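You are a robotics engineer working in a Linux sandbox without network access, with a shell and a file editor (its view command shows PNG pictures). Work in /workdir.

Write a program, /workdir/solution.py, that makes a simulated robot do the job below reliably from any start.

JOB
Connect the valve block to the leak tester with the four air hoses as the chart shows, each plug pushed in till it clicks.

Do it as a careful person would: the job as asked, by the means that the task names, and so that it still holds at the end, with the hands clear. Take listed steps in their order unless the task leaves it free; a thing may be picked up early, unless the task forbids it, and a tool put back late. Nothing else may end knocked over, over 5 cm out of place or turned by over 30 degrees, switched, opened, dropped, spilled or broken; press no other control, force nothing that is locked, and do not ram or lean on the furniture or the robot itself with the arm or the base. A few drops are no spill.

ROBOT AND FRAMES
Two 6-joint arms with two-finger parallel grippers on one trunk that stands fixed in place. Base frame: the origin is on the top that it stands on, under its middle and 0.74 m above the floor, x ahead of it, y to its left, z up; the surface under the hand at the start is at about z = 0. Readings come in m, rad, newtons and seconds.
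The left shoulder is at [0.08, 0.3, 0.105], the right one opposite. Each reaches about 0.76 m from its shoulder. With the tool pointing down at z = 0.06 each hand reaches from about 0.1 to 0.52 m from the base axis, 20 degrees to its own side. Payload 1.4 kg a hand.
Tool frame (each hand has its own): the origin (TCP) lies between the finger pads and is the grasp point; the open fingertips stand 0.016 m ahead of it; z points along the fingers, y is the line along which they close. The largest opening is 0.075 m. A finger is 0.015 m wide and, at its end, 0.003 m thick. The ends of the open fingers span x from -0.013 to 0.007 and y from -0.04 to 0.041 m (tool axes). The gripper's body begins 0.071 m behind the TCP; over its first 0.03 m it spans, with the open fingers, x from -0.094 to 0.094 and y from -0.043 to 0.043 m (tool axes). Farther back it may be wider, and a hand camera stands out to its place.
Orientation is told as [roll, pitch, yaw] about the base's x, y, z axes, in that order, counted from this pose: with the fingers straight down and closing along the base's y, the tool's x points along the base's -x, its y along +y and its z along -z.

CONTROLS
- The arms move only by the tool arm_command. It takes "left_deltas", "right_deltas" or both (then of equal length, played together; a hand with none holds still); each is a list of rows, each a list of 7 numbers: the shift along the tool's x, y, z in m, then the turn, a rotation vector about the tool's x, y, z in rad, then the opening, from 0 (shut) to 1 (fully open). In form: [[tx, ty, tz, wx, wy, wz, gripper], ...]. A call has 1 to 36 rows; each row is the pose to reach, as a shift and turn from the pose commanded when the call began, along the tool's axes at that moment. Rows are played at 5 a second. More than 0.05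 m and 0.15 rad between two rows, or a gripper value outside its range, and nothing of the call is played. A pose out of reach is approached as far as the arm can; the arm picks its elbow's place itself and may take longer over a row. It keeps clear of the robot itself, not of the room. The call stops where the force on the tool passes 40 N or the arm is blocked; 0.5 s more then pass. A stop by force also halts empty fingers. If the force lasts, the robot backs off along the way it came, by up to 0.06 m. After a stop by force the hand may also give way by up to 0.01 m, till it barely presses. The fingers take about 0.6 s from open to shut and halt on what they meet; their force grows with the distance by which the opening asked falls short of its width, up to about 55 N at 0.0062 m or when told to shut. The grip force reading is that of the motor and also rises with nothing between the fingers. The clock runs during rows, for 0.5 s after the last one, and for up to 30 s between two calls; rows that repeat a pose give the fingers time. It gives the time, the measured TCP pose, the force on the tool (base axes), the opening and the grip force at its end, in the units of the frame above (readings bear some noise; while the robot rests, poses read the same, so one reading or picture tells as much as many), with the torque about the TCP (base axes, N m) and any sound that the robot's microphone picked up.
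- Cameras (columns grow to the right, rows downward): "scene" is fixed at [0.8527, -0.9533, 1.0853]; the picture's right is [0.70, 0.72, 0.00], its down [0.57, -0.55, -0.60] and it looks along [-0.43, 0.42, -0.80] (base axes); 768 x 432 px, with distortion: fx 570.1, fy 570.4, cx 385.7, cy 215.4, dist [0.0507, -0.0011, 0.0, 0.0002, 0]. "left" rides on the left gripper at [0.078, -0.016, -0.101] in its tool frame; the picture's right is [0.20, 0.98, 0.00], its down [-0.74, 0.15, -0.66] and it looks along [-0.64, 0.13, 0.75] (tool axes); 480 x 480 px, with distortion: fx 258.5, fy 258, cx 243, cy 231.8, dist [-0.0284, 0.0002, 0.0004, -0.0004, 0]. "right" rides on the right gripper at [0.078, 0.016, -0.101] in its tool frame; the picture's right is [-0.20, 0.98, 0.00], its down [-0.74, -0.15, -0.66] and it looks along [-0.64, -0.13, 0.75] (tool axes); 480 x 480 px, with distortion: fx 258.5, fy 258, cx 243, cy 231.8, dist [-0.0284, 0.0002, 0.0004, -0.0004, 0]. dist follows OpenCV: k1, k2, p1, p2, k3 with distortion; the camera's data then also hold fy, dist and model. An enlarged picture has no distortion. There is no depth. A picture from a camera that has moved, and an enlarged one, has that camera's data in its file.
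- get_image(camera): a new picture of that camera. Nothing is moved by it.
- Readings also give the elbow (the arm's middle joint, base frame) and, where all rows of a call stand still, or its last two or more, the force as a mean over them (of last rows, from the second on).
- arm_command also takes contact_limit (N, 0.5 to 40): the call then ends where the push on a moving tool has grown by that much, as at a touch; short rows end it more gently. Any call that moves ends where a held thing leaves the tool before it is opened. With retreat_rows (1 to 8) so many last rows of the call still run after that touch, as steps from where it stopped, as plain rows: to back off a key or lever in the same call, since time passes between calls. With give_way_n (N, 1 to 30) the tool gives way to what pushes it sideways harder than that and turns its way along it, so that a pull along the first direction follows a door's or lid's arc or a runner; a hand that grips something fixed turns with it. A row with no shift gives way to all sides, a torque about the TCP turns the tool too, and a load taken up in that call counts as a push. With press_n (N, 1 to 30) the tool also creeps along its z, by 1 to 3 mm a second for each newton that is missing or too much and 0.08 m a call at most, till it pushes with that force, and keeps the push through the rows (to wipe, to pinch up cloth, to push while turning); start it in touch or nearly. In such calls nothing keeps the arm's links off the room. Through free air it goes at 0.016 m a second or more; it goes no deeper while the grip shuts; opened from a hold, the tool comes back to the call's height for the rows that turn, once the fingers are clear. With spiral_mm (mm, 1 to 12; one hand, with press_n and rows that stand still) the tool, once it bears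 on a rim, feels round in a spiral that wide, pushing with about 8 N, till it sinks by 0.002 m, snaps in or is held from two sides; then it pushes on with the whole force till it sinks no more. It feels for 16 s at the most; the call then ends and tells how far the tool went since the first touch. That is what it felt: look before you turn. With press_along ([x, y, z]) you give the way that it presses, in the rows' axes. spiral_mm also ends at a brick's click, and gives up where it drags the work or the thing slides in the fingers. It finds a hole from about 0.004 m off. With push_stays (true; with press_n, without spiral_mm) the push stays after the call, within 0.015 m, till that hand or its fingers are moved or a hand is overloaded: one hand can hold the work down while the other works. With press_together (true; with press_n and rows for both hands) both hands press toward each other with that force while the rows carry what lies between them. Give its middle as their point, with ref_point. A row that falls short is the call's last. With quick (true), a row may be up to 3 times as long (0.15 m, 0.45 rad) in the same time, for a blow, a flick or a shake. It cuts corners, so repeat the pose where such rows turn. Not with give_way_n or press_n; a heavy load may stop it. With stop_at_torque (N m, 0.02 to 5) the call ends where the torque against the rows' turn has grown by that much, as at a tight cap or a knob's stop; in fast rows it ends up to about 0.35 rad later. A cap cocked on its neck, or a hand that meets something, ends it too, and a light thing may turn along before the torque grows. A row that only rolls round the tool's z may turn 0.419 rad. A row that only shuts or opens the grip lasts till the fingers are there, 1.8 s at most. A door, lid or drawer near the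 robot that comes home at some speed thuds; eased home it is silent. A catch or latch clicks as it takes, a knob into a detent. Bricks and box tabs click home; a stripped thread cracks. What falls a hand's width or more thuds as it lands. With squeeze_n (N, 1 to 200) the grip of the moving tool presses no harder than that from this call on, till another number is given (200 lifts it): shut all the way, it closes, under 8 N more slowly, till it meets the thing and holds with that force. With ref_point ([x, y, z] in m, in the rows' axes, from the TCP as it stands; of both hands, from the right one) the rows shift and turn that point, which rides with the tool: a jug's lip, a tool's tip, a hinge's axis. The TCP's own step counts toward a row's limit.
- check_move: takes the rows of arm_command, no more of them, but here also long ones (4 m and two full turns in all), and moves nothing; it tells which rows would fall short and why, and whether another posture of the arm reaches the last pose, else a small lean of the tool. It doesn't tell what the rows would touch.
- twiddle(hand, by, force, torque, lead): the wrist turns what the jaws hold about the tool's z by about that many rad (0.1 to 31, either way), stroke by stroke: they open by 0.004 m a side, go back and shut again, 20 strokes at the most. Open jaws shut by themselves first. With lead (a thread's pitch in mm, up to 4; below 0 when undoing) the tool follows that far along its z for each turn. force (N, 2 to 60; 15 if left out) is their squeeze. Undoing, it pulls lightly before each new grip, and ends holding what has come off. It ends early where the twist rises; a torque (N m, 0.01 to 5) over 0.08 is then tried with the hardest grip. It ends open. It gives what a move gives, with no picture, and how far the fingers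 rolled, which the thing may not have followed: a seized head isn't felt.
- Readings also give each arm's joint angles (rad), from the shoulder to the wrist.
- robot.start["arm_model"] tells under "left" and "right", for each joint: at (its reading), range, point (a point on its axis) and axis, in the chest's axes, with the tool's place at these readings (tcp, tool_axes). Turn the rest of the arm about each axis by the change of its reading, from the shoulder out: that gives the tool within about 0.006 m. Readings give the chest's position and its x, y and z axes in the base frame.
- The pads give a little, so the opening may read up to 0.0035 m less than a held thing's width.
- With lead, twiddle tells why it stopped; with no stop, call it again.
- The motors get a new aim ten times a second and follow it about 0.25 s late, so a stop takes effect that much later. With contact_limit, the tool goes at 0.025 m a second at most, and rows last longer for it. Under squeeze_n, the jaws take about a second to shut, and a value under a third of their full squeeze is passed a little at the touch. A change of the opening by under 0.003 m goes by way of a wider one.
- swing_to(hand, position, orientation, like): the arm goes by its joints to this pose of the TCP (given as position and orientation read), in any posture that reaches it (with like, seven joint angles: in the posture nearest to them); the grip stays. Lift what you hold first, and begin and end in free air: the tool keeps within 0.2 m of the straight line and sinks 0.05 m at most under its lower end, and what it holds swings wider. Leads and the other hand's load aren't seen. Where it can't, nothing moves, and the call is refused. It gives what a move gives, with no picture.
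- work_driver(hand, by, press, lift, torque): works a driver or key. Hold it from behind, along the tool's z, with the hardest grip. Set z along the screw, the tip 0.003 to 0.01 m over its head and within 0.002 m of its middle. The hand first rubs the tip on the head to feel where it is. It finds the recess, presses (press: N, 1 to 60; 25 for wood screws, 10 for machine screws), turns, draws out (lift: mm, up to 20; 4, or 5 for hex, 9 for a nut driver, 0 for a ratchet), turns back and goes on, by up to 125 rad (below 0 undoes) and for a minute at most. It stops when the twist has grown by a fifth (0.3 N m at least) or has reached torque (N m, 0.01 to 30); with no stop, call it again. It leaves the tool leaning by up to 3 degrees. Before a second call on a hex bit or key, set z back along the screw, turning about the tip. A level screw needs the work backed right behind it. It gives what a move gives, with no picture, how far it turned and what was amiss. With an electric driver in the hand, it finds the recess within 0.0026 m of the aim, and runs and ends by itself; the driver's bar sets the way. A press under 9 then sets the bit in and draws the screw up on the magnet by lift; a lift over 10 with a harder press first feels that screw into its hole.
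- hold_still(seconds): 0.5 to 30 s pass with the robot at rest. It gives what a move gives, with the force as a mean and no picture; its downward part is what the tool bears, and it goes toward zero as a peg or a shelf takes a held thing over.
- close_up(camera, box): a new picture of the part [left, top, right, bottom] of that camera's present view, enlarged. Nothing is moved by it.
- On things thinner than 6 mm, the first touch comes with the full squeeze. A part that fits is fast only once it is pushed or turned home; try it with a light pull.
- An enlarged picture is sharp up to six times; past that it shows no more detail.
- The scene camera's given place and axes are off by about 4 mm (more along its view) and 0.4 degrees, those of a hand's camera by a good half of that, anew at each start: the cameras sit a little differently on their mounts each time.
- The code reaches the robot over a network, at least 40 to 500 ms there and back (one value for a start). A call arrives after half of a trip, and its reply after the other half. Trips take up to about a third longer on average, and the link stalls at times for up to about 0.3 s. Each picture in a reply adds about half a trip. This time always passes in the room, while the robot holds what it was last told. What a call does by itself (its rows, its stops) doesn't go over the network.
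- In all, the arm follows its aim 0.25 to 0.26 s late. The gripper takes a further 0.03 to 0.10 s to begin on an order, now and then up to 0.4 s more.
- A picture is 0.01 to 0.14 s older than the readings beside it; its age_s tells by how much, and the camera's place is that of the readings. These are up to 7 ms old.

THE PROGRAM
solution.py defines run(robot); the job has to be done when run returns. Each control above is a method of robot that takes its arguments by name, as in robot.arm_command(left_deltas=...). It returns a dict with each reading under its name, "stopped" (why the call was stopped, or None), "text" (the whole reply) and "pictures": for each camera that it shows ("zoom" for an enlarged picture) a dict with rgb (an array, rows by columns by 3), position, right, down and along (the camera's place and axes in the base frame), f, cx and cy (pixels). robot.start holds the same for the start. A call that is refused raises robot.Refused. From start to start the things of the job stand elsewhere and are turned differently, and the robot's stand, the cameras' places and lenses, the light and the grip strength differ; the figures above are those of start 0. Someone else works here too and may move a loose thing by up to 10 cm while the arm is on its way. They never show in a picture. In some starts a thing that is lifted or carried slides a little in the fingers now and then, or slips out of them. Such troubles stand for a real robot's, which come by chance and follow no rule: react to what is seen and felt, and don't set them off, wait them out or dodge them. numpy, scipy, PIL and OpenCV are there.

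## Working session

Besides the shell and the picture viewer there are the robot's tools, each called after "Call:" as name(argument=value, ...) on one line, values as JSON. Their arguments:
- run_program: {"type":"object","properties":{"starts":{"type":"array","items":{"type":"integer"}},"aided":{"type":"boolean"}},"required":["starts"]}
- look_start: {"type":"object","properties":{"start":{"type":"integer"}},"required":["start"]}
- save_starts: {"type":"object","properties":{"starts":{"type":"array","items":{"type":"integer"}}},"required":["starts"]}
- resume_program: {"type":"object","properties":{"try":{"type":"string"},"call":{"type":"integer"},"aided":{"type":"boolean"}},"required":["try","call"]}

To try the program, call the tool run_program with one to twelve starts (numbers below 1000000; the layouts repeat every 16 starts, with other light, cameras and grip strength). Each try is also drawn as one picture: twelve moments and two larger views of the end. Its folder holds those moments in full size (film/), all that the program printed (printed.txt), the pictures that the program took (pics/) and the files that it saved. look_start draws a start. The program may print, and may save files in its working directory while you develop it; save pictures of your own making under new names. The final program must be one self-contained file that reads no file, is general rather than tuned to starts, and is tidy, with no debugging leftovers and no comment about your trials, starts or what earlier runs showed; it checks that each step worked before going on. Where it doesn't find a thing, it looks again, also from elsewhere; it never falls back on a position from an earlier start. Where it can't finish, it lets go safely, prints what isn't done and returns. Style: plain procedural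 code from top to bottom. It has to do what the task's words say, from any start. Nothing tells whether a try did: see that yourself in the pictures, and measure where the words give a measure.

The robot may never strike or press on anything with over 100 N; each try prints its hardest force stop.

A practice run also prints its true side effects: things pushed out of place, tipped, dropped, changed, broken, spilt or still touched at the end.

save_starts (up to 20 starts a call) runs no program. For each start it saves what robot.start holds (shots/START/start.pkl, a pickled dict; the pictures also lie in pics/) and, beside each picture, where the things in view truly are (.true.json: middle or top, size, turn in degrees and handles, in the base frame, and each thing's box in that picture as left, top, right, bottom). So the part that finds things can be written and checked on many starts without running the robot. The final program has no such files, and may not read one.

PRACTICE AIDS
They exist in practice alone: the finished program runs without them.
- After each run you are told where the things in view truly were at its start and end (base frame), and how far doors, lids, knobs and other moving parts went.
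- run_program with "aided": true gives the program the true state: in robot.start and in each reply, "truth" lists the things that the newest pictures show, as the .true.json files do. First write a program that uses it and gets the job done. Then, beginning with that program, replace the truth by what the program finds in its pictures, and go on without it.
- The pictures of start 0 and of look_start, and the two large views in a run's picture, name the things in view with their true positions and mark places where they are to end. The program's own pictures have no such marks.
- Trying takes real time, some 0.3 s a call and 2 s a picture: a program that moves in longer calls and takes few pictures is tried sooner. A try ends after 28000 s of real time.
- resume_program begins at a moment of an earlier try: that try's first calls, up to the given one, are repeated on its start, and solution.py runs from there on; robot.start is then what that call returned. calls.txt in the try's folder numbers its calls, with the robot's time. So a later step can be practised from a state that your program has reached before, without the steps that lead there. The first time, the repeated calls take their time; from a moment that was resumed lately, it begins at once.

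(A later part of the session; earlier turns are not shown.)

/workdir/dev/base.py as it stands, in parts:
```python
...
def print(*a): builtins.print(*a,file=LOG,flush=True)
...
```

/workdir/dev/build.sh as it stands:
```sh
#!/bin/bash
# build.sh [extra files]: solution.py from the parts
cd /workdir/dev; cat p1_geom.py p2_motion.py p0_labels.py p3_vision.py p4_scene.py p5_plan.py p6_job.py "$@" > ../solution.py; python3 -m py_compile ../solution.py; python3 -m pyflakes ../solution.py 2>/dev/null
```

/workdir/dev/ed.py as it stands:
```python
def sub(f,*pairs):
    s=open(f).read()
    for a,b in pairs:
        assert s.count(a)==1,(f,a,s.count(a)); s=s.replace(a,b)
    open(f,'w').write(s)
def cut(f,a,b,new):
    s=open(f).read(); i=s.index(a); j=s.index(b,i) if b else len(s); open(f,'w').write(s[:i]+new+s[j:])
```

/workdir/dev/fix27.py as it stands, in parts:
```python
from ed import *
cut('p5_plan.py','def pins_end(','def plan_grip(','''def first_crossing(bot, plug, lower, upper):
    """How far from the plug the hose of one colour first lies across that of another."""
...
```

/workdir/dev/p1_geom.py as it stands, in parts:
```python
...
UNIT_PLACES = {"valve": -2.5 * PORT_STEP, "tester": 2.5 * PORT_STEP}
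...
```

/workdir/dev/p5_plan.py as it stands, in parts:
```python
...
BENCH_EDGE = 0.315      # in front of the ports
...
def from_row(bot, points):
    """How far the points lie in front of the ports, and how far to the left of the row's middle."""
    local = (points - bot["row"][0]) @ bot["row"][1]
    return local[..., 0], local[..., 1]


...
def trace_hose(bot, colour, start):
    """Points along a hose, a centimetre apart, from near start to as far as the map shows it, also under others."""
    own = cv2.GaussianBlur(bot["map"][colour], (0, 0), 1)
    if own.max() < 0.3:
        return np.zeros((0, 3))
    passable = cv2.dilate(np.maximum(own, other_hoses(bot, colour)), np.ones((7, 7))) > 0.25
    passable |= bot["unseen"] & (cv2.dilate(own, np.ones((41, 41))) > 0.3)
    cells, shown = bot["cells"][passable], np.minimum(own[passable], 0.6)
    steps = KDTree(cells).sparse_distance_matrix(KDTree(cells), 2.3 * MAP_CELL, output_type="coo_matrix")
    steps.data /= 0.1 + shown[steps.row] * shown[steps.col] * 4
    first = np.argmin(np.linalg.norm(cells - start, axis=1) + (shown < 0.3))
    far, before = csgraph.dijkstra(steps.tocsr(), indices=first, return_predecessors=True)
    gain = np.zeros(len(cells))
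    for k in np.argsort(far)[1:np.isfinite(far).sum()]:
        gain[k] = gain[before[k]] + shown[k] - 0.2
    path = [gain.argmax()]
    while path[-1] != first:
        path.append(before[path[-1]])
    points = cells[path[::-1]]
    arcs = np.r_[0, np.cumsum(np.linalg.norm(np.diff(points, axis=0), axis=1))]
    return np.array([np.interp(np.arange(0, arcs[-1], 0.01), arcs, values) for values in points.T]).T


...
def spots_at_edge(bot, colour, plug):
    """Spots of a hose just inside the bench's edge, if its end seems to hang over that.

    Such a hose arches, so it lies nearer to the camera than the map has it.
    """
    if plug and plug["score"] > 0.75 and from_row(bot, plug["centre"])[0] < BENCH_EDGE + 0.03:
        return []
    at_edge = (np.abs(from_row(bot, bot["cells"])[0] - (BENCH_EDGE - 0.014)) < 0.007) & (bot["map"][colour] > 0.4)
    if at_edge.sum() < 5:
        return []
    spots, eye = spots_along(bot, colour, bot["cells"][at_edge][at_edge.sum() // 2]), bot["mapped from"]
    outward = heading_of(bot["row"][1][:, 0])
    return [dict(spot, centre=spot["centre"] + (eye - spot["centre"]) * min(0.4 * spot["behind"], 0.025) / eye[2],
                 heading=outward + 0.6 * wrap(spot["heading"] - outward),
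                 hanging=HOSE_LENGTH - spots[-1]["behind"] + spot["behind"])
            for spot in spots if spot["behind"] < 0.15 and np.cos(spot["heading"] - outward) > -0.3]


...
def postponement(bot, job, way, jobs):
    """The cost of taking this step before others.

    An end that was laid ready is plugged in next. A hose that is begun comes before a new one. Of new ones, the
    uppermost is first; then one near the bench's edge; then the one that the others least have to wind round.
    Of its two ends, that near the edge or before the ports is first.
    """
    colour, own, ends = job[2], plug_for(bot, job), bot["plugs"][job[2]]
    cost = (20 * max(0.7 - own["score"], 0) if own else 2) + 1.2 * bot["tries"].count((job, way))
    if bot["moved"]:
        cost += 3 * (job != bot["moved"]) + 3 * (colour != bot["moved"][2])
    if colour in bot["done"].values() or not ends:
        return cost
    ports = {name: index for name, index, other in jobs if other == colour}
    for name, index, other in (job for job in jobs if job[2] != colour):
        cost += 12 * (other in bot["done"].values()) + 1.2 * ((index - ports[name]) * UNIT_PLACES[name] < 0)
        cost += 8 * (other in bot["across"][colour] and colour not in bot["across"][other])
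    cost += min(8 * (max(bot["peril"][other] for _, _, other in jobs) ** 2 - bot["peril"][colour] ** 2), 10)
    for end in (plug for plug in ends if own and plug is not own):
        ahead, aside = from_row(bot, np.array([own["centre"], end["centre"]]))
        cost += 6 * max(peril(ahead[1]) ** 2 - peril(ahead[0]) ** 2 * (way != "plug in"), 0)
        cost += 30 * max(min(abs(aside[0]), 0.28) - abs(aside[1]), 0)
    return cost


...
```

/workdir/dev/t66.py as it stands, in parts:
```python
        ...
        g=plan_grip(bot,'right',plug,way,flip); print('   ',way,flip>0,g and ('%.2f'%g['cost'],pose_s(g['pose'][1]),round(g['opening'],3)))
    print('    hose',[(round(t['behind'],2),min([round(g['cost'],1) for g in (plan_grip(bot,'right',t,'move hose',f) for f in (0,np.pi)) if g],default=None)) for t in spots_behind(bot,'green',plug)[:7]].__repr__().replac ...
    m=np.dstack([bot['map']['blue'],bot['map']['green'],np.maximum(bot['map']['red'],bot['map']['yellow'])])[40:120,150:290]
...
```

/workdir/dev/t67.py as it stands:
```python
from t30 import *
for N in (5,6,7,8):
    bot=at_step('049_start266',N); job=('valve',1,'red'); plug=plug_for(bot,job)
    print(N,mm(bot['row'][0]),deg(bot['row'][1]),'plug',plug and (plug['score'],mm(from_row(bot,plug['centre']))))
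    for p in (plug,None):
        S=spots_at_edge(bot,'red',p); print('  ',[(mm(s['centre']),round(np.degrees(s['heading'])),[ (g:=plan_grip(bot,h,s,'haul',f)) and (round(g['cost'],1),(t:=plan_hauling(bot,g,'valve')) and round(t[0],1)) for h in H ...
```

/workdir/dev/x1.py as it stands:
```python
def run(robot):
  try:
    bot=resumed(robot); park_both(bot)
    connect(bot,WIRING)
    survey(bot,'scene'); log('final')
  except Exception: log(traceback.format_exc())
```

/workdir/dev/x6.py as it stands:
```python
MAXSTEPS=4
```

```bash
cd /workdir/dev; ./st.sh 049_start234 049_start282 | cut -c1-100; cat > fix28.py <<'P'
from ed import *
sub('p5_plan.py',
('''    """Points along a hose, a centimetre apart, from near start to as far as the map shows it, also under others."""''',
 '''    """Points along a hose, a centimetre apart, from near start as far as it lies on the bench, also under others."""'''),
('''    own = cv2.GaussianBlur(bot["map"][colour], (0, 0), 1)
''','''    own = cv2.GaussianBlur(bot["map"][colour], (0, 0), 1) * (from_row(bot, bot["cells"])[0] < BENCH_EDGE)
'''),
('''    if plug and plug["score"] > 0.75 and from_row(bot, plug["centre"])[0] < BENCH_EDGE + 0.03:
        return []
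''','''    overhang = from_row(bot, plug["centre"])[0] - BENCH_EDGE if plug else np.inf
    if overhang < 0.03 and plug["score"] > (0.75 if overhang < 0 else 0.84):      # a hanging plug looks too small
        return []
'''),
('''        cost += 12 * (other in bot["done"].values()) + 1.2 * ((index - ports[name]) * UNIT_PLACES[name] < 0)
        cost += 8 * (other in bot["across"][colour] and colour not in bot["across"][other])
''','''        begun, above = other in bot["done"].values(), other in bot["across"][colour]
        cost += 12 * begun + 1.2 * ((index - ports[name]) * UNIT_PLACES[name] < 0)
        cost += 8 * (above and colour not in bot["across"][other])
        cost += 4 * (above and begun and way == "plug in" and job not in bot["laid"])      # they are untwined first
'''),
('''for name, index, other in (job for job in jobs if job[2] != colour):''','''for name, index, other in (each for each in jobs if each[2] != colour):'''))
P
python3 fix28.py; python3 t67.py | sed 's/np.float64//g'; python3 t30.py 049_start266:{4,5,6,7,8,22} 043_start234:{4,7,8,9} 039_start164:5
```

```text
== 049_start234
   {clearing for (red,)}
 1 v4 g plug r c1.27 (338,-482,241) b00 [232 20 10]>415,-549,240,20,0 g OK t=48 =34
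 2 t1 r plug l c1.52 (534,-65,82) b00 [82 -30 20]>265,15,140,-30,0 g OK t=74 =53
 3 t1 r in r c0.57 (261,4,133) b00 [148 3 0]>5 g P OK t=124 =105
 4 v2 r in r c5.20 (494,-538,270) b00 [265 3 -5]>-12 g P OK t=168 =151
 5 t4 y in l c1.89 (330,-121,146) b00 [171 3 -20]>-29 nosight FAIL t=180 =161
 6 v3 y plug r c0.00 (288,-584,255) b00 [75 0 0]>310,-648,40,0,0 g OK t=207 =180
 7 v3 y in r c0.16 (340,-652,249) b00 [239 3 0]>-12 g P OK t=254 =230
 8 t4 y plug l c1.05 (344,-124,148) b00 [158 -10 -15]>288,-17,160,-10,-0 nosight FAIL t=265 =240
 9 t4 y hose r c0.79 (393,-156,148) b06 [138 5 10]>315,28,140,5,18 g OK t=293 =260
10 t2 g plug l c0.05 (474,88,82) b00 [82 0 5]>268,12,140,0,0 g OK t=319 =279
11 t4 y in l c0.01 (278,59,126) b00 [126 3 0]>-29 g P OK t=363 =326
12 v4 g in r c0.36 (424,-545,274) b00 [259 3 0]>-12 g P OK t=408 =374
13 t2 g in r c0.15 (259,64,126) b00 [131 3 5]>12 g P OK t=453 =419
14 v1 b in r c0.01 (400,-567,251) b00 [251 3 0]>-12 g P OK t=496 =462
15 t3 b in l c1.64 (386,-10,124) b00 [99 3 10]>-37 g P OK t=545 =509
== 049_start282
   {clearing for (red,)}
 1 v4 g plug r c1.61 (335,-472,244) b00 [234 20 10]>412,-541,240,20,0 g OK t=54 =34
 2 t1 r plug l c1.61 (534,-58,79) b00 [89 -25 20]>265,23,140,-25,0 g OK t=82 =55
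 3 t1 r in r c0.91 (264,20,122) b00 [137 3 0]>7 g P OK t=133 =99
 4 v2 r in r c5.44 (500,-526,274) b00 [264 3 -10]>-12 g noplug FAIL t=155 =116
 5 v2 r in r c0.85 (508,-532,272) b00 [262 3 -10]>-12 g P OK t=205 =163
 6 v4 g in r c3.45 (416,-540,276) b00 [261 3 5]>-10 g P OK t=251 =204
   {clearing for (blue,)}
 7 t4 y plug l c1.98 (352,-109,141) b00 [151 -15 -10]>266,-8,180,-15,0 g OK t=279 =224
 8 t3 b in l c0.25 (334,0,119) b00 [115 3 5]>-37 g P OK t=325 =265
 9 t2 g plug l c0.36 (477,74,113) b00 [113 -10 0]>266,66,140,-10,0 g OK t=351 =284
10 t2 g hose l c0.42 (342,-4,132) b06 [133 -5 0]>316,40,140,-5,0 g OK t=380 =305
11 t2 g in r c1.02 (300,49,129) b00 [129 3 10]>12 g P OK t=429 =350
12 v1 b in r c0.38 (419,-590,266) b00 [251 3 0]>-10 g P OK t=475 =391
13 v3 y in r c0.74 (527,-558,272) b00 [262 3 -15]>-12 g g P OK t=534 =443
14 t4 y in l c1.89 (344,-30,126) b00 [151 3 -15]>-29 g P OK t=583 =487
5 [322.2, -299.8, 45.0] [0.0, 0.0, 0.3] plug (0.7573702931404114, [355.4, -162.5])
   [([601.1, -186.6, 12.0], -20, [None, None, None, ((8.6), (0.4))]), ([584.9, -187.1, 19.9], -19, [None, None, None, ((6.1), (0.4))]), ([568.0, -189.3, 27.9], -17, [None, None, None, ((2.5), (0.3))]), ([551.1, -181.7, 28.9], -22, [None, None, None, ((2.0), (0.5))]), ([525.0, -156.0, 28.9], -20, [None, None, None, ((7.5), (0.3))]), ([507.7, -147.5, 28.9], -12, [None, None, None, ((7.4), (0.9))])]
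   [([601.1, -186.6, 12.0], -20, [None, None, None, ((8.6), (0.4))]), ([584.9, -187.1, 19.9], -19, [None, None, None, ((6.1), (0.4))]), ([568.0, -189.3, 27.9], -17, [None, None, None, ((2.5), (0.3))]), ([551.1, -181.7, 28.9], -22, [None, None, None, ((2.0), (0.5))]), ([525.0, -156.0, 28.9], -20, [None, None, None, ((7.5), (0.3))]), ([507.7, -147.5, 28.9], -12, [None, None, None, ((7.4), (0.9))])]
6 [322.2, -299.8, 45.0] [0.0, 0.0, 0.3] plug (0.7020672559738159, [346.6, -289.2])
   [([612.9, -311.4, 12.0], -30, [None, None, ((4.9), (0.8)), ((2.9), (0.8))]), ([601.0, -306.0, 19.9], -33, [None, None, ((4.7), (0.6)), ((3.5), (0.8))]), ([590.4, -300.1, 27.9], -32, [None, None, ((5.2), (0.4)), ((2.7), (0.5))]), ([577.8, -286.9, 28.9], -34, [None, None, ((5.9), (0.3)), ((1.6), (0.4))]), ([555.6, -257.3, 28.9], -21, [None, None, ((8.8), (0.7)), ((5.4), (0.6))]), ([538.9, -247.7, 28.9], -13, [None, None, None, ((5.2), (1.0))])]
   [([612.9, -311.4, 12.0], -30, [None, None, ((4.9), (0.8)), ((2.9), (0.8))]), ([601.0, -306.0, 19.9], -33, [None, None, ((4.7), (0.6)), ((3.5), (0.8))]), ([590.4, -300.1, 27.9], -32, [None, None, ((5.2), (0.4)), ((2.7), (0.5))]), ([577.8, -286.9, 28.9], -34, [None, None, ((5.9), (0.3)), ((1.6), (0.4))]), ([555.6, -257.3, 28.9], -21, [None, None, ((8.8), (0.7)), ((5.4), (0.6))]), ([538.9, -247.7, 28.9], -13, [None, None, None, ((5.2), (1.0))])]
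7 [322.2, -299.8, 45.0] [0.0, 0.0, 0.3] plug (0.712153971195221, [333.0, -348.0])
   [([616.2, -383.4, 12.0], -39, [None, None, ((6.3), (1.3)), ((5.9), (1.3))]), ([607.0, -375.2, 19.9], -38, [None, None, ((6.4), (1.2)), ((2.8), (0.6))]), ([598.0, -367.4, 27.9], -36, [None, None, ((6.4), (0.9)), ((1.4), (0.6))]), ([587.6, -352.5, 28.9], -33, [None, None, ((5.6), (0.7)), ((1.1), (0.5))]), ([576.1, -337.3, 28.9], -34, [None, None, ((4.6), (0.9)), ((1.0), (0.5))]), ([553.4, -307.0, 28.9], -24, [None, None, ((8.2), (0.9)), ((5.3), (0.5))])]
   [([616.2, -383.4, 12.0], -39, [None, None, ((6.3), (1.3)), ((5.9), (1.3))]), ([607.0, -375.2, 19.9], -38, [None, None, ((6.4), (1.2)), ((2.8), (0.6))]), ([598.0, -367.4, 27.9], -36, [None, None, ((6.4), (0.9)), ((1.4), (0.6))]), ([587.6, -352.5, 28.9], -33, [None, None, ((5.6), (0.7)), ((1.1), (0.5))]), ([576.1, -337.3, 28.9], -34, [None, None, ((4.6), (0.9)), ((1.0), (0.5))]), ([553.4, -307.0, 28.9], -24, [None, None, ((8.2), (0.9)), ((5.3), (0.5))])]
8 [322.2, -299.8, 45.0] [0.0, 0.0, 0.3] plug (0.757484495639801, [353.2, -165.1])
   [([613.1, -191.5, 12.0], -24, [None, None, None, ((3.8), (0.3))]), ([597.3, -191.3, 19.9], -23, [None, None, None, ((3.6), (0.4))]), ([582.6, -190.3, 27.9], -23, [None, None, None, ((4.5), (0.3))]), ([567.1, -180.6, 28.9], -22, [None, None, None, ((8.2), (0.3))]), ([551.9, -169.0, 28.9], -22, [None, None, None, ((4.1), (0.3))]), ([536.5, -157.8, 28.9], -21, [None, None, None, ((3.5), (0.2))])]
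   [([613.1, -191.5, 12.0], -24, [None, None, None, ((3.8), (0.3))]), ([597.3, -191.3, 19.9], -23, [None, None, None, ((3.6), (0.4))]), ([582.6, -190.3, 27.9], -23, [None, None, None, ((4.5), (0.3))]), ([567.1, -180.6, 28.9], -22, [None, None, None, ((8.2), (0.3))]), ([551.9, -169.0, 28.9], -22, [None, None, None, ((4.1), (0.3))]), ([536.5, -157.8, 28.9], -21, [None, None, None, ((3.5), (0.2))])]
((('valve', 2, 'yellow'), 'move plug'), 'right', '1.29', [565.9, -593.8], 276, [96.0, -25.0, 20.0], [([424.2, -598.5, 71.0], [60.0, -25.0, 0.0]), ([424.2, -598.5, 21.0], [60.0, -25.0, 0.0])])
   1.4s
((('valve', 1, 'red'), 'haul'), 'right', '2.00', [551.1, -181.7], -22, [168.0, -35.0, 10.0], [([398.7, -253.4, 223.1], [101.0, -30.0, 30.0]), ([427.3, -398.9, 136.0], [86.0, -30.0, 15.0]), ([424.4, -425.1, 62.2], [86.0, -30.0, 0.0])])
   0.4s
((('valve', 1, 'red'), 'haul'), 'right', '1.61', [577.8, -286.9], -34, [146.0, -20.0, 10.0], [([400.8, -253.4, 237.3], [94.0, -15.0, 30.0]), ([431.7, -410.4, 143.2], [79.0, -15.0, 15.0]), ([428.5, -438.7, 63.5], [79.0, -15.0, 0.0])])
   0.4s
((('valve', 1, 'red'), 'haul'), 'right', '1.12', [587.6, -352.5], -33, [147.0, -25.0, 10.0], [([404.8, -253.4, 263.7], [93.0, -15.0, 30.0]), ([439.9, -432.0, 156.7], [78.0, -30.0, 15.0]), ([436.3, -464.1, 66.1], [78.0, -30.0, 0.0])])
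   0.5s
((('valve', 1, 'red'), 'haul'), 'right', '3.59', [597.3, -191.3], -23, [177.0, -35.0, 10.0], [([404.4, -253.4, 261.2], [111.0, -30.0, 30.0]), ([439.1, -429.9, 155.4], [96.0, -45.0, 0.0]), ([435.6, -461.7, 65.8], [96.0, -30.0, 0.0])])
   0.3s
((('valve', 1, 'red'), 'haul'), 'right', '3.70', [612.3, -192.6], -24, [186.0, -35.0, 10.0], [([406.5, -253.4, 275.1], [106.0, -30.0, 30.0]), ([443.4, -441.2, 162.5], [106.0, -30.0, 0.0]), ([439.6, -475.0, 67.2], [106.0, -30.0, 0.0])])
   0.3s
((('valve', 2, 'yellow'), 'move plug'), 'right', '1.25', [522.7, -650.9], 281, [101.0, -30.0, 15.0], [([353.2, -670.5, 73.0], [40.0, -30.0, 18.0]), ([353.2, -670.5, 23.0], [40.0, -30.0, 18.0])])
   0.6s
((('valve', 1, 'red'), 'move hose'), 'right', '0.72', [572.2, -418.1], -22, [158.0, -25.0, 5.0], [([367.3, -531.3, 98.9], [80.0, -25.0, 0.0]), ([367.3, -531.3, 27.8], [80.0, -25.0, 0.0])])
   2.9s
((('valve', 1, 'red'), 'haul'), 'right', '2.77', [524.2, -194.0], -10, [180.0, -35.0, 10.0], [([384.0, -269.2, 212.7], [116.0, -30.0, 15.0]), ([411.7, -405.9, 130.7], [86.0, -30.0, 15.0]), ([409.1, -430.6, 61.2], [86.0, -30.0, 0.0])])
   0.3s
((('valve', 1, 'red'), 'haul'), 'right', '3.35', [595.8, -229.9], -11, [189.0, -35.0, 10.0], [([392.3, -269.1, 268.0], [111.0, -30.0, 30.0]), ([429.1, -450.9, 158.9], [96.0, -45.0, 0.0]), ([425.6, -483.8, 66.5], [96.0, -30.0, 0.0])])
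   0.4s
((('valve', 1, 'red'), 'haul'), 'right', '1.10', [597.1, -410.1], -40, [140.0, -35.0, 5.0], [([432.9, -413.2, 265.0], [60.0, 0.0, 30.0]), ([435.8, -567.2, 199.0], [45.0, -15.0, 30.0]), ([437.1, -633.2, 45.0], [45.0, -15.0, 15.0])])
   0.4s
```

Call:
save_starts(starts=[266])

```text
shots/266: start.pkl, pics/000_scene.true.json, pics/000_right.true.json, pics/000_left.true.json
```

```bash
cd /workdir/dev; echo MAXSTEPS=5 > x6.py; python3 mkres.py 049_start266 233; ./build.sh dbg.py res.py x1.py x6.py
```

```text
090_s {('tester', 0): 'red', ('valve', 2): 'yellow', ('tester', 3): 'yellow'}
```

Call:
resume_program(try="049_start266", call=233, aided=true)

```text
start 266: the program ran to its end; ended at 597 s after 190 calls; force stops 0; side effects: none; picture: runs/051_start266/film.png
truly, at the start (base frame, m): blue air hose middle [0.377, -0.304, 0.007]; blue hose plug middle [0.333, -0.606, 0.009], turned -15.0 degrees; blue hose plug middle [0.325, -0.006, 0.008], turned -158.0 degrees; red air hose middle [0.51, -0.355, 0.005]; red hose plug middle [0.464, -0.657, 0.008], turned 173.0 degrees; red hose plug middle [0.542, -0.048, 0.008], turned 179.0 degrees; yellow air hose middle [0.487, -0.433, 0.007]; yellow hose plug middle [0.525, -0.734, 0.008], turned -172.0 degrees; yellow hose plug middle [0.373, -0.16, 0.008], turned 45.0 degrees; green air hose middle [0.44, -0.183, 0.005]; green hose plug middle [0.342, -0.469, 0.008], turned -45.0 degrees; green hose plug middle [0.472, 0.123, 0.008], turned -180.0 degrees; hose chart middle [0.008, -0.667, 0.133], turned 91.0 degrees
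truly, at the end (base frame, m): blue air hose middle [0.467, -0.314, 0.019]; blue hose plug middle [0.325, -0.484, 0.045], turned -92.0 degrees; blue hose plug middle [0.325, -0.162, 0.045], turned 90.0 degrees; red air hose middle [0.473, -0.355, 0.026]; red hose plug middle [0.325, -0.438, 0.045], turned 90.0 degrees; red hose plug middle [0.325, -0.254, 0.045], turned -86.0 degrees; yellow air hose middle [0.47, -0.269, 0.023]; yellow hose plug middle [0.325, -0.392, 0.045], turned 90.0 degrees; yellow hose plug middle [0.325, -0.116, 0.045], turned -86.0 degrees; green air hose middle [0.488, -0.229, 0.006]; green hose plug middle [0.523, -0.534, 0.008], turned 6.0 degrees; green hose plug middle [0.519, 0.077, 0.008], turned 72.0 degrees; hose chart middle [0.008, -0.667, 0.133], turned 91.0 degrees
```

```bash
cd /workdir/dev; r=$(ls ../runs | tail -1); ./st.sh $r; python3 top.py $r
```

```text
== 051_start266
 1 v2 r haul r c3.59 (612,-193,-23) b02 [187 -35 10]>440,-475,106,-30,0 g OK t=375 =20
 2 v2 r hose r c0.71 (575,-459,-72) b22 [278 15 -10]>489,-517,220,1,-18 g OK t=415 =45
 3 v2 r in r c0.21 (429,-656,248) b00 [243 3 -5]>-12 g P OK t=469 =89
 4 v1 b in r c0.02 (387,-586,249) b00 [249 3 0]>-12 g P OK t=523 =131
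 5 t3 b in l c0.54 (404,3,103) b00 [93 3 10]>-37 g g P OK t=593 =185
```

View /workdir/view/a.png

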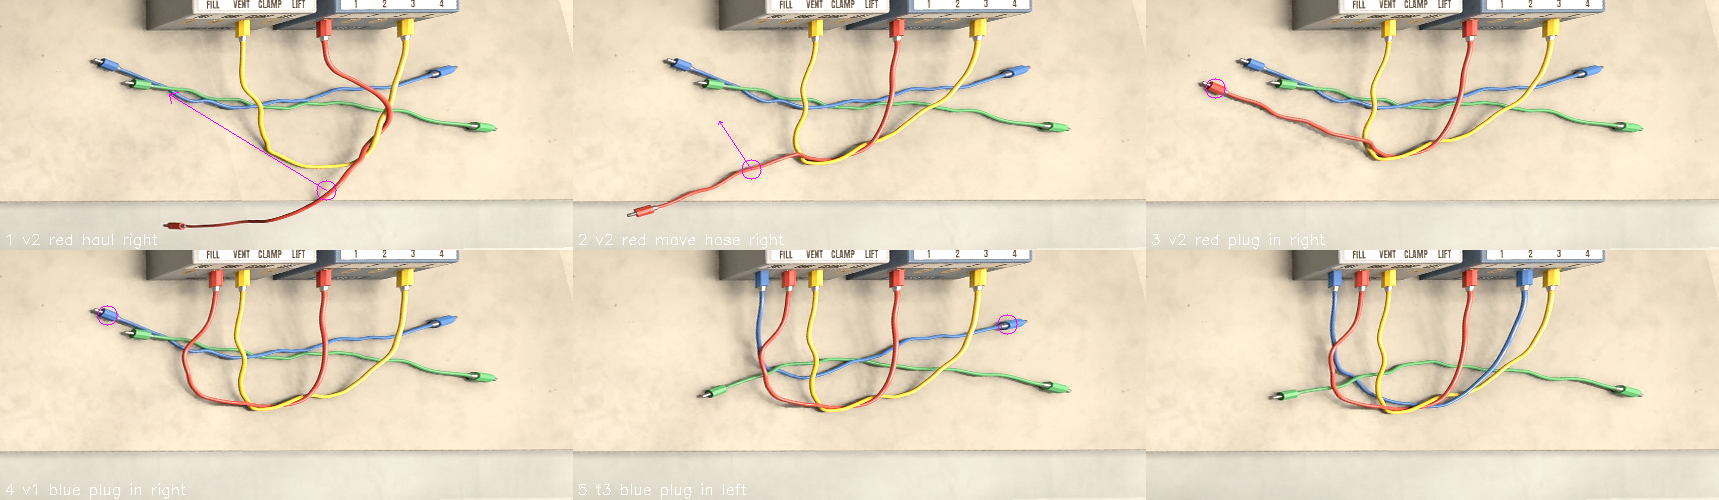

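```bash
cd /workdir/dev; mkdir -p old/c20; cp p?_*.py dbg.py old/c20/; ./build.sh; cd ..; awk 'length>120{print FILENAME": "FNR": "length}' solution.py; wc -l solution.py; grep -n -i "truth\|debug\|open(\|pickle\|trial\|layout\|earlier run" solution.py; python3 - <<'P'
import ast,re
s=open('/workdir/solution.py').read(); t=ast.parse(s)
names=[n.name for n in t.body if isinstance(n,ast.FunctionDef)]+[x.id for n in t.body if isinstance(n,ast.Assign) for tg in n.targets for x in ast.walk(tg) if isinstance(x,ast.Name)]
print('unused',[n for n in names if len(re.findall(r'\b'+n+r'\b',s))<2]); print('dups',{n for n in names if names.count(n)>1})
for f in t.body:
    if isinstance(f,ast.FunctionDef):
        st={x.id for x in ast.walk(f) if isinstance(x,ast.Name) and isinstance(x.ctx,ast.Store)}|{a.arg for a in f.args.args}
        ld={x.id for x in ast.walk(f) if isinstance(x,ast.Name) and isinstance(x.ctx,ast.Load)}
        if st-ld-{'_'}: print(f.name,'unused local',st-ld-{'_'})
        import builtins
        un=ld-st-set(names)-set(dir(builtins))-{'np','cv2','itertools','csgraph','KDTree','Rotation'}-{a.arg for l in ast.walk(f) if isinstance(l,ast.Lambda) for a in l.args.args}
        if un: print(f.name,'undefined',un)
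P
tail -c 200 solution.py | cat -A | tail -4
```

```text
1967 solution.py
unused ['applied']
dups set()
combinations undefined {'values'}
call undefined {'arguments'}
 name, index, colour in undone:$
        print(f"Not done: the {colour} hose is not fast in port {PORTS[name][index]} of the {name}.")$
    if not undone:$
        print("All four hoses are connected.")$
```

Call:
run_program(starts=[300,301,302,303,304,305,306,307,308,309,310,314])

```text
start 300: the program ran to its end; ended at 495 s after 501 calls; force stops 0; side effects: none; picture: runs/052_start300/film.png
truly, at the start (base frame, m): blue air hose middle [0.408, -0.361, 0.004]; blue hose plug middle [0.448, -0.662, 0.008], turned -178.0 degrees; blue hose plug middle [0.356, -0.06, 0.008], turned -174.0 degrees; red air hose middle [0.485, -0.367, 0.005]; red hose plug middle [0.484, -0.676, 0.008], turned -176.0 degrees; red hose plug middle [0.509, -0.059, 0.008], turned 87.0 degrees; yellow air hose middle [0.418, -0.288, 0.005]; yellow hose plug middle [0.389, -0.593, 0.008], turned -34.0 degrees; yellow hose plug middle [0.405, 0.016, 0.008], turned -154.0 degrees; green air hose middle [0.487, -0.172, 0.004]; green hose plug middle [0.527, -0.474, 0.008], turned -175.0 degrees; green hose plug middle [0.441, 0.129, 0.008], turned -175.0 degrees; hose chart middle [0.08, -0.63, 0.133], turned 94.0 degrees
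truly, at the end (base frame, m): blue air hose middle [0.452, -0.305, 0.022]; blue hose plug middle [0.325, -0.484, 0.045], turned 90.0 degrees; blue hose plug middle [0.325, -0.161, 0.045], turned 93.0 degrees; red air hose middle [0.472, -0.306, 0.022]; red hose plug middle [0.325, -0.438, 0.045], turned -93.0 degrees; red hose plug middle [0.325, -0.254, 0.045], turned -85.0 degrees; yellow air hose middle [0.472, -0.265, 0.02]; yellow hose plug middle [0.325, -0.392, 0.045], turned -89.0 degrees; yellow hose plug middle [0.325, -0.116, 0.045], turned 89.0 degrees; green air hose middle [0.483, -0.278, 0.023]; green hose plug middle [0.325, -0.346, 0.045], turned -95.0 degrees; green hose plug middle [0.325, -0.208, 0.045], turned -88.0 degrees; hose chart middle [0.08, -0.63, 0.133], turned 94.0 degrees
All four hoses are connected.

start 301: the program ran to its end; ended at 519 s after 434 calls; force stops 0; side effects: none; picture: runs/052_start301/film.png
truly, at the start (base frame, m): blue air hose middle [0.384, -0.198, 0.004]; blue hose plug middle [0.444, -0.498, 0.008], turned -172.0 degrees; blue hose plug middle [0.324, 0.103, 0.008], turned -167.0 degrees; red air hose middle [0.568, -0.38, 0.004]; red hose plug middle [0.552, -0.69, 0.008], turned 178.0 degrees; red hose plug middle [0.586, -0.071, 0.008], turned 179.0 degrees; yellow air hose middle [0.366, -0.277, 0.006]; yellow hose plug middle [0.441, -0.577, 0.008], turned 91.0 degrees; yellow hose plug middle [0.318, 0.028, 0.009], turned 93.0 degrees; green air hose middle [0.385, -0.377, 0.006]; green hose plug middle [0.356, -0.684, 0.009], turned 89.0 degrees; green hose plug middle [0.477, -0.084, 0.008], turned 8.0 degrees; hose chart middle [0.125, -0.701, 0.133], turned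 105.0 degrees
truly, at the end (base frame, m): blue air hose middle [0.461, -0.324, 0.019]; blue hose plug middle [0.325, -0.484, 0.045], turned -92.0 degrees; blue hose plug middle [0.325, -0.162, 0.045], turned 89.0 degrees; red air hose middle [0.459, -0.318, 0.023]; red hose plug middle [0.325, -0.438, 0.045], turned -92.0 degrees; red hose plug middle [0.325, -0.254, 0.045], turned 85.0 degrees; yellow air hose middle [0.471, -0.262, 0.022]; yellow hose plug middle [0.325, -0.392, 0.045], turned -91.0 degrees; yellow hose plug middle [0.325, -0.116, 0.045], turned -92.0 degrees; green air hose middle [0.465, -0.239, 0.033]; green hose plug middle [0.325, -0.346, 0.045], turned 90.0 degrees; green hose plug middle [0.325, -0.208, 0.045], turned 90.0 degrees; hose chart middle [0.125, -0.701, 0.133], turned 105.0 degrees
All four hoses are connected.

start 302: the program ran to its end; ended at 506 s after 545 calls; force stops 0; side effects: none; picture: runs/052_start302/film.png
truly, at the start (base frame, m): blue air hose middle [0.45, -0.304, 0.004]; blue hose plug middle [0.448, -0.614, 0.008], turned -168.0 degrees; blue hose plug middle [0.464, 0.006, 0.008], turned -173.0 degrees; red air hose middle [0.483, -0.442, 0.004]; red hose plug middle [0.47, -0.752, 0.008], turned -164.0 degrees; red hose plug middle [0.485, -0.131, 0.008], turned -170.0 degrees; yellow air hose middle [0.352, -0.274, 0.004]; yellow hose plug middle [0.327, -0.581, 0.008], turned 174.0 degrees; yellow hose plug middle [0.349, 0.036, 0.008], turned -173.0 degrees; green air hose middle [0.512, -0.252, 0.004]; green hose plug middle [0.522, -0.562, 0.008], turned -174.0 degrees; green hose plug middle [0.501, 0.058, 0.008], turned -172.0 degrees; hose chart middle [0.014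, -0.717, 0.133], turned 103.0 degrees
truly, at the end (base frame, m): blue air hose middle [0.468, -0.328, 0.021]; blue hose plug middle [0.325, -0.484, 0.045], turned 91.0 degrees; blue hose plug middle [0.325, -0.162, 0.045], turned 91.0 degrees; red air hose middle [0.473, -0.333, 0.023]; red hose plug middle [0.325, -0.438, 0.045], turned 90.0 degrees; red hose plug middle [0.325, -0.254, 0.045], turned -87.0 degrees; yellow air hose middle [0.47, -0.282, 0.024]; yellow hose plug middle [0.325, -0.392, 0.045], turned 91.0 degrees; yellow hose plug middle [0.325, -0.116, 0.045], turned 88.0 degrees; green air hose middle [0.479, -0.287, 0.024]; green hose plug middle [0.325, -0.346, 0.045], turned 103.0 degrees; green hose plug middle [0.325, -0.208, 0.045], turned 87.0 degrees
All four hoses are connected.

start 303: the program ran to its end; ended at 665 s after 583 calls; force stops 0; side effects: none; picture: runs/052_start303/film.png
truly, at the start (base frame, m): blue air hose middle [0.415, -0.319, 0.004]; blue hose plug middle [0.391, -0.628, 0.008], turned -169.0 degrees; blue hose plug middle [0.464, -0.013, 0.008], turned -175.0 degrees; red air hose middle [0.521, -0.429, 0.004]; red hose plug middle [0.596, -0.729, 0.008], turned -155.0 degrees; red hose plug middle [0.451, -0.127, 0.008], turned -83.0 degrees; yellow air hose middle [0.36, -0.4, 0.004]; yellow hose plug middle [0.379, -0.708, 0.008], turned -179.0 degrees; yellow hose plug middle [0.34, -0.09, 0.008], turned -174.0 degrees; green air hose middle [0.53, -0.332, 0.005]; green hose plug middle [0.502, -0.638, 0.008], turned 77.0 degrees; green hose plug middle [0.511, -0.024, 0.008], turned -9.0 degrees; hose chart middle [0.018, -0.683, 0.133], turned 76.0 degrees
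truly, at the end (base frame, m): blue air hose middle [0.467, -0.315, 0.021]; blue hose plug middle [0.325, -0.484, 0.045], turned 91.0 degrees; blue hose plug middle [0.325, -0.162, 0.045], turned 89.0 degrees; red air hose middle [0.482, -0.328, 0.027]; red hose plug middle [0.325, -0.438, 0.045], turned -77.0 degrees; red hose plug middle [0.325, -0.254, 0.045], turned 91.0 degrees; yellow air hose middle [0.47, -0.28, 0.025]; yellow hose plug middle [0.325, -0.392, 0.045], turned -90.0 degrees; yellow hose plug middle [0.325, -0.116, 0.045], turned 90.0 degrees; green air hose middle [0.483, -0.288, 0.024]; green hose plug middle [0.325, -0.346, 0.045], turned -149.0 degrees; green hose plug middle [0.325, -0.208, 0.045], turned 90.0 degrees; hose chart middle [0.018, -0.683, 0.133], turned 76.0 degrees
All four hoses are connected.

start 304: the program ran to its end; ended at 1616 s after 1166 calls; force stops 0; side effects: red hose a on the floor; red hose b on the floor; picture: runs/052_start304/film.png
truly, at the start (base frame, m): blue air hose middle [0.467, -0.223, 0.004]; blue hose plug middle [0.424, -0.528, 0.008], turned 178.0 degrees; blue hose plug middle [0.462, 0.086, 0.008], turned -157.0 degrees; red air hose middle [0.433, -0.186, 0.005]; red hose plug middle [0.512, -0.483, 0.008], turned 41.0 degrees; red hose plug middle [0.392, 0.119, 0.008], turned -171.0 degrees; yellow air hose middle [0.335, -0.406, 0.004]; yellow hose plug middle [0.319, -0.715, 0.008], turned -179.0 degrees; yellow hose plug middle [0.35, -0.096, 0.008], turned -180.0 degrees; green air hose middle [0.529, -0.272, 0.004]; green hose plug middle [0.52, -0.582, 0.008], turned -165.0 degrees; green hose plug middle [0.535, 0.038, 0.008], turned -164.0 degrees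; hose chart middle [0.072, -0.74, 0.133], turned 83.0 degrees
truly, at the end (base frame, m): blue air hose middle [0.468, -0.326, 0.021]; blue hose plug middle [0.325, -0.484, 0.045], turned 91.0 degrees; blue hose plug middle [0.325, -0.162, 0.045], turned 89.0 degrees; yellow air hose middle [0.475, -0.255, 0.023]; yellow hose plug middle [0.325, -0.392, 0.045], turned 91.0 degrees; yellow hose plug middle [0.325, -0.116, 0.045], turned 89.0 degrees; green air hose middle [0.484, -0.269, 0.026]; green hose plug middle [0.325, -0.346, 0.045], turned -92.0 degrees; green hose plug middle [0.325, -0.208, 0.045], turned 91.0 degrees
Not done: the red hose is not fast in port 1 of the tester.
Not done: the red hose is not fast in port VENT of the valve.

start 305: the program ran to its end; ended at 629 s after 457 calls; force stops 0; side effects: none; picture: runs/052_start305/film.png
truly, at the start (base frame, m): blue air hose middle [0.379, -0.203, 0.004]; blue hose plug middle [0.369, -0.513, 0.008], turned -179.0 degrees; blue hose plug middle [0.391, 0.106, 0.008], turned -177.0 degrees; red air hose middle [0.485, -0.396, 0.005]; red hose plug middle [0.47, -0.703, 0.008], turned -9.0 degrees; red hose plug middle [0.537, -0.092, 0.008], turned -176.0 degrees; yellow air hose middle [0.414, -0.318, 0.004]; yellow hose plug middle [0.412, -0.627, 0.008], turned -164.0 degrees; yellow hose plug middle [0.467, -0.015, 0.008], turned 71.0 degrees; green air hose middle [0.488, -0.28, 0.004]; green hose plug middle [0.534, -0.586, 0.008], turned -173.0 degrees; green hose plug middle [0.444, 0.025, 0.008], turned -77.0 degrees; hose chart middle [-0.016, -0.663, 0.133], turned 85.0 degrees
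truly, at the end (base frame, m): blue air hose middle [0.468, -0.323, 0.021]; blue hose plug middle [0.325, -0.484, 0.045], turned -91.0 degrees; blue hose plug middle [0.325, -0.162, 0.045], turned 90.0 degrees; red air hose middle [0.476, -0.32, 0.024]; red hose plug middle [0.325, -0.438, 0.045], turned 180.0 degrees; red hose plug middle [0.325, -0.254, 0.045], turned -87.0 degrees; yellow air hose middle [0.468, -0.283, 0.021]; yellow hose plug middle [0.325, -0.392, 0.045], turned -90.0 degrees; yellow hose plug middle [0.325, -0.116, 0.045], turned 90.0 degrees; green air hose middle [0.482, -0.288, 0.025]; green hose plug middle [0.325, -0.346, 0.045], turned 85.0 degrees; green hose plug middle [0.325, -0.208, 0.045], turned -90.0 degrees
All four hoses are connected.

start 306: the program ran to its end; ended at 438 s after 465 calls; force stops 0; side effects: none; picture: runs/052_start306/film.png
truly, at the start (base frame, m): blue air hose middle [0.472, -0.346, 0.004]; blue hose plug middle [0.46, -0.655, 0.008], turned -176.0 degrees; blue hose plug middle [0.472, -0.037, 0.008], turned 178.0 degrees; red air hose middle [0.503, -0.198, 0.005]; red hose plug middle [0.424, -0.498, 0.008], turned 139.0 degrees; red hose plug middle [0.53, 0.108, 0.008], turned -165.0 degrees; yellow air hose middle [0.381, -0.268, 0.004]; yellow hose plug middle [0.398, -0.577, 0.008], turned -173.0 degrees; yellow hose plug middle [0.362, 0.042, 0.008], turned -173.0 degrees; green air hose middle [0.535, -0.135, 0.005]; green hose plug middle [0.579, -0.438, 0.008], turned -171.0 degrees; green hose plug middle [0.418, 0.148, 0.008], turned 19.0 degrees; hose chart middle [-0.011, -0.711, 0.133], turned 94.0 degrees
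truly, at the end (base frame, m): blue air hose middle [0.466, -0.308, 0.025]; blue hose plug middle [0.325, -0.484, 0.045], turned -91.0 degrees; blue hose plug middle [0.325, -0.162, 0.045], turned 91.0 degrees; red air hose middle [0.475, -0.308, 0.027]; red hose plug middle [0.325, -0.438, 0.045], turned -92.0 degrees; red hose plug middle [0.325, -0.254, 0.045], turned -89.0 degrees; yellow air hose middle [0.473, -0.268, 0.021]; yellow hose plug middle [0.325, -0.392, 0.045], turned 91.0 degrees; yellow hose plug middle [0.325, -0.116, 0.044], turned 87.0 degrees; green air hose middle [0.483, -0.28, 0.024]; green hose plug middle [0.325, -0.346, 0.045], turned 99.0 degrees; green hose plug middle [0.325, -0.208, 0.045], turned 90.0 degrees
All four hoses are connected.

start 307: the program ran to its end; ended at 539 s after 498 calls; force stops 0; side effects: none; picture: runs/052_start307/film.png
truly, at the start (base frame, m): blue air hose middle [0.338, -0.187, 0.004]; blue hose plug middle [0.345, -0.497, 0.008], turned -175.0 degrees; blue hose plug middle [0.332, 0.123, 0.008], turned -173.0 degrees; red air hose middle [0.446, -0.253, 0.005]; red hose plug middle [0.431, -0.561, 0.008], turned -18.0 degrees; red hose plug middle [0.439, 0.056, 0.008], turned -172.0 degrees; yellow air hose middle [0.438, -0.323, 0.007]; yellow hose plug middle [0.48, -0.629, 0.008], turned 6.0 degrees; yellow hose plug middle [0.376, -0.02, 0.008], turned -165.0 degrees; green air hose middle [0.493, -0.167, 0.004]; green hose plug middle [0.504, -0.477, 0.008], turned -174.0 degrees; green hose plug middle [0.481, 0.143, 0.008], turned -172.0 degrees; hose chart middle [0.06, -0.682, 0.133], turned 99.0 degrees
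truly, at the end (base frame, m): blue air hose middle [0.468, -0.317, 0.021]; blue hose plug middle [0.325, -0.484, 0.045], turned -90.0 degrees; blue hose plug middle [0.325, -0.162, 0.045], turned 91.0 degrees; red air hose middle [0.473, -0.313, 0.025]; red hose plug middle [0.325, -0.438, 0.045], turned -91.0 degrees; red hose plug middle [0.325, -0.254, 0.045], turned -92.0 degrees; yellow air hose middle [0.471, -0.269, 0.02]; yellow hose plug middle [0.325, -0.392, 0.045], turned -94.0 degrees; yellow hose plug middle [0.325, -0.116, 0.045], turned -91.0 degrees; green air hose middle [0.481, -0.298, 0.025]; green hose plug middle [0.325, -0.346, 0.045], turned -93.0 degrees; green hose plug middle [0.325, -0.208, 0.045], turned 73.0 degrees; hose chart middle [0.06, -0.682, 0.133], turned 99.0 degrees
All four hoses are connected.

start 308: the program ran to its end; ended at 421 s after 454 calls; force stops 0; side effects: none; picture: runs/052_start308/film.png
truly, at the start (base frame, m): blue air hose middle [0.419, -0.246, 0.004]; blue hose plug middle [0.448, -0.554, 0.008], turned -171.0 degrees; blue hose plug middle [0.39, 0.063, 0.008], turned -169.0 degrees; red air hose middle [0.575, -0.341, 0.004]; red hose plug middle [0.58, -0.652, 0.008], turned -178.0 degrees; red hose plug middle [0.572, -0.032, 0.008], turned -177.0 degrees; yellow air hose middle [0.352, -0.441, 0.004]; yellow hose plug middle [0.345, -0.75, 0.008], turned -177.0 degrees; yellow hose plug middle [0.357, -0.13, 0.008], turned -178.0 degrees; green air hose middle [0.481, -0.391, 0.004]; green hose plug middle [0.457, -0.7, 0.008], turned 180.0 degrees; green hose plug middle [0.504, -0.082, 0.008], turned -179.0 degrees; hose chart middle [0.084, -0.735, 0.133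], turned 93.0 degrees
truly, at the end (base frame, m): blue air hose middle [0.467, -0.321, 0.02]; blue hose plug middle [0.325, -0.484, 0.045], turned -90.0 degrees; blue hose plug middle [0.325, -0.162, 0.045], turned 90.0 degrees; red air hose middle [0.472, -0.327, 0.025]; red hose plug middle [0.325, -0.438, 0.045], turned -105.0 degrees; red hose plug middle [0.325, -0.254, 0.045], turned -89.0 degrees; yellow air hose middle [0.47, -0.274, 0.022]; yellow hose plug middle [0.325, -0.392, 0.045], turned 90.0 degrees; yellow hose plug middle [0.325, -0.116, 0.045], turned 89.0 degrees; green air hose middle [0.482, -0.288, 0.024]; green hose plug middle [0.325, -0.346, 0.045], turned -94.0 degrees; green hose plug middle [0.325, -0.208, 0.045], turned -89.0 degrees
All four hoses are connected.

start 309: the program ran to its end; ended at 409 s after 431 calls; force stops 0; side effects: none; picture: runs/052_start309/film.png
truly, at the start (base frame, m): blue air hose middle [0.35, -0.232, 0.004]; blue hose plug middle [0.341, -0.542, 0.008], turned -178.0 degrees; blue hose plug middle [0.361, 0.078, 0.008], turned -176.0 degrees; red air hose middle [0.58, -0.381, 0.004]; red hose plug middle [0.589, -0.691, 0.008], turned -177.0 degrees; red hose plug middle [0.573, -0.071, 0.008], turned -176.0 degrees; yellow air hose middle [0.391, -0.301, 0.004]; yellow hose plug middle [0.35, -0.608, 0.008], turned 176.0 degrees; yellow hose plug middle [0.431, 0.007, 0.008], turned 176.0 degrees; green air hose middle [0.479, -0.324, 0.004]; green hose plug middle [0.466, -0.633, 0.008], turned -178.0 degrees
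truly, at the end (base frame, m): blue air hose middle [0.463, -0.336, 0.021]; blue hose plug middle [0.325, -0.484, 0.045], turned 89.0 degrees; blue hose plug middle [0.325, -0.162, 0.045], turned 91.0 degrees; red air hose middle [0.475, -0.331, 0.024]; red hose plug middle [0.325, -0.438, 0.045], turned -94.0 degrees; red hose plug middle [0.325, -0.254, 0.045], turned -62.0 degrees; yellow air hose middle [0.47, -0.28, 0.022]; yellow hose plug middle [0.325, -0.392, 0.045], turned 90.0 degrees; yellow hose plug middle [0.325, -0.116, 0.045], turned 88.0 degrees; green air hose middle [0.482, -0.288, 0.024]; green hose plug middle [0.325, -0.346, 0.045], turned -92.0 degrees; green hose plug middle [0.325, -0.208, 0.045], turned -89.0 degrees
All four hoses are connected.

start 310: the program ran to its end; ended at 468 s after 426 calls; force stops 0; side effects: none; picture: runs/052_start310/film.png
truly, at the start (base frame, m): blue air hose middle [0.461, -0.236, 0.004]; blue hose plug middle [0.441, -0.546, 0.008], turned -180.0 degrees; blue hose plug middle [0.482, 0.073, 0.008], turned -177.0 degrees; red air hose middle [0.566, -0.395, 0.004]; red hose plug middle [0.555, -0.705, 0.008], turned 179.0 degrees; red hose plug middle [0.58, -0.086, 0.008], turned 180.0 degrees; yellow air hose middle [0.383, -0.409, 0.008]; yellow hose plug middle [0.414, -0.717, 0.008], turned -172.0 degrees; yellow hose plug middle [0.374, -0.098, 0.008], turned 1.0 degrees; green air hose middle [0.395, -0.388, 0.004]; green hose plug middle [0.335, -0.691, 0.008], turned 175.0 degrees; green hose plug middle [0.434, -0.08, 0.008], turned -169.0 degrees
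truly, at the end (base frame, m): blue air hose middle [0.467, -0.331, 0.021]; blue hose plug middle [0.325, -0.484, 0.045], turned -91.0 degrees; blue hose plug middle [0.325, -0.162, 0.045], turned 90.0 degrees; red air hose middle [0.478, -0.327, 0.025]; red hose plug middle [0.325, -0.438, 0.045], turned -90.0 degrees; red hose plug middle [0.325, -0.254, 0.045], turned -89.0 degrees; yellow air hose middle [0.473, -0.266, 0.027]; yellow hose plug middle [0.325, -0.392, 0.045], turned 90.0 degrees; yellow hose plug middle [0.325, -0.116, 0.045], turned 90.0 degrees; green air hose middle [0.481, -0.293, 0.028]; green hose plug middle [0.325, -0.346, 0.045], turned -90.0 degrees; green hose plug middle [0.325, -0.208, 0.045], turned 91.0 degrees; hose chart middle [0.041, -0.696, 0.133], turned 96.0 degrees
All four hoses are connected.

start 314: the program ran to its end; ended at 582 s after 498 calls; force stops 0; side effects: none; picture: runs/052_start314/film.png
truly, at the start (base frame, m): blue air hose middle [0.377, -0.304, 0.007]; blue hose plug middle [0.333, -0.606, 0.009], turned -15.0 degrees; blue hose plug middle [0.325, -0.006, 0.008], turned -158.0 degrees; red air hose middle [0.51, -0.355, 0.005]; red hose plug middle [0.464, -0.657, 0.008], turned 173.0 degrees; red hose plug middle [0.542, -0.048, 0.008], turned 179.0 degrees; yellow air hose middle [0.487, -0.433, 0.007]; yellow hose plug middle [0.525, -0.734, 0.008], turned -172.0 degrees; yellow hose plug middle [0.373, -0.16, 0.008], turned 45.0 degrees; green air hose middle [0.44, -0.183, 0.005]; green hose plug middle [0.342, -0.469, 0.008], turned -45.0 degrees; green hose plug middle [0.472, 0.123, 0.008], turned -180.0 degrees; hose chart middle [0.008, -0.667, 0.133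], turned 91.0 degrees
truly, at the end (base frame, m): blue air hose middle [0.467, -0.313, 0.021]; blue hose plug middle [0.325, -0.484, 0.045], turned -90.0 degrees; blue hose plug middle [0.325, -0.162, 0.045], turned 91.0 degrees; red air hose middle [0.472, -0.304, 0.03]; red hose plug middle [0.325, -0.438, 0.045], turned 90.0 degrees; red hose plug middle [0.325, -0.254, 0.045], turned -90.0 degrees; yellow air hose middle [0.472, -0.267, 0.024]; yellow hose plug middle [0.325, -0.392, 0.045], turned -91.0 degrees; yellow hose plug middle [0.325, -0.116, 0.045], turned 89.0 degrees; green air hose middle [0.475, -0.257, 0.034]; green hose plug middle [0.325, -0.346, 0.045], turned 89.0 degrees; green hose plug middle [0.325, -0.208, 0.045], turned -92.0 degrees; hose chart middle [0.008, -0.667, 0.133], turned 91.0 degrees
All four hoses are connected.
```

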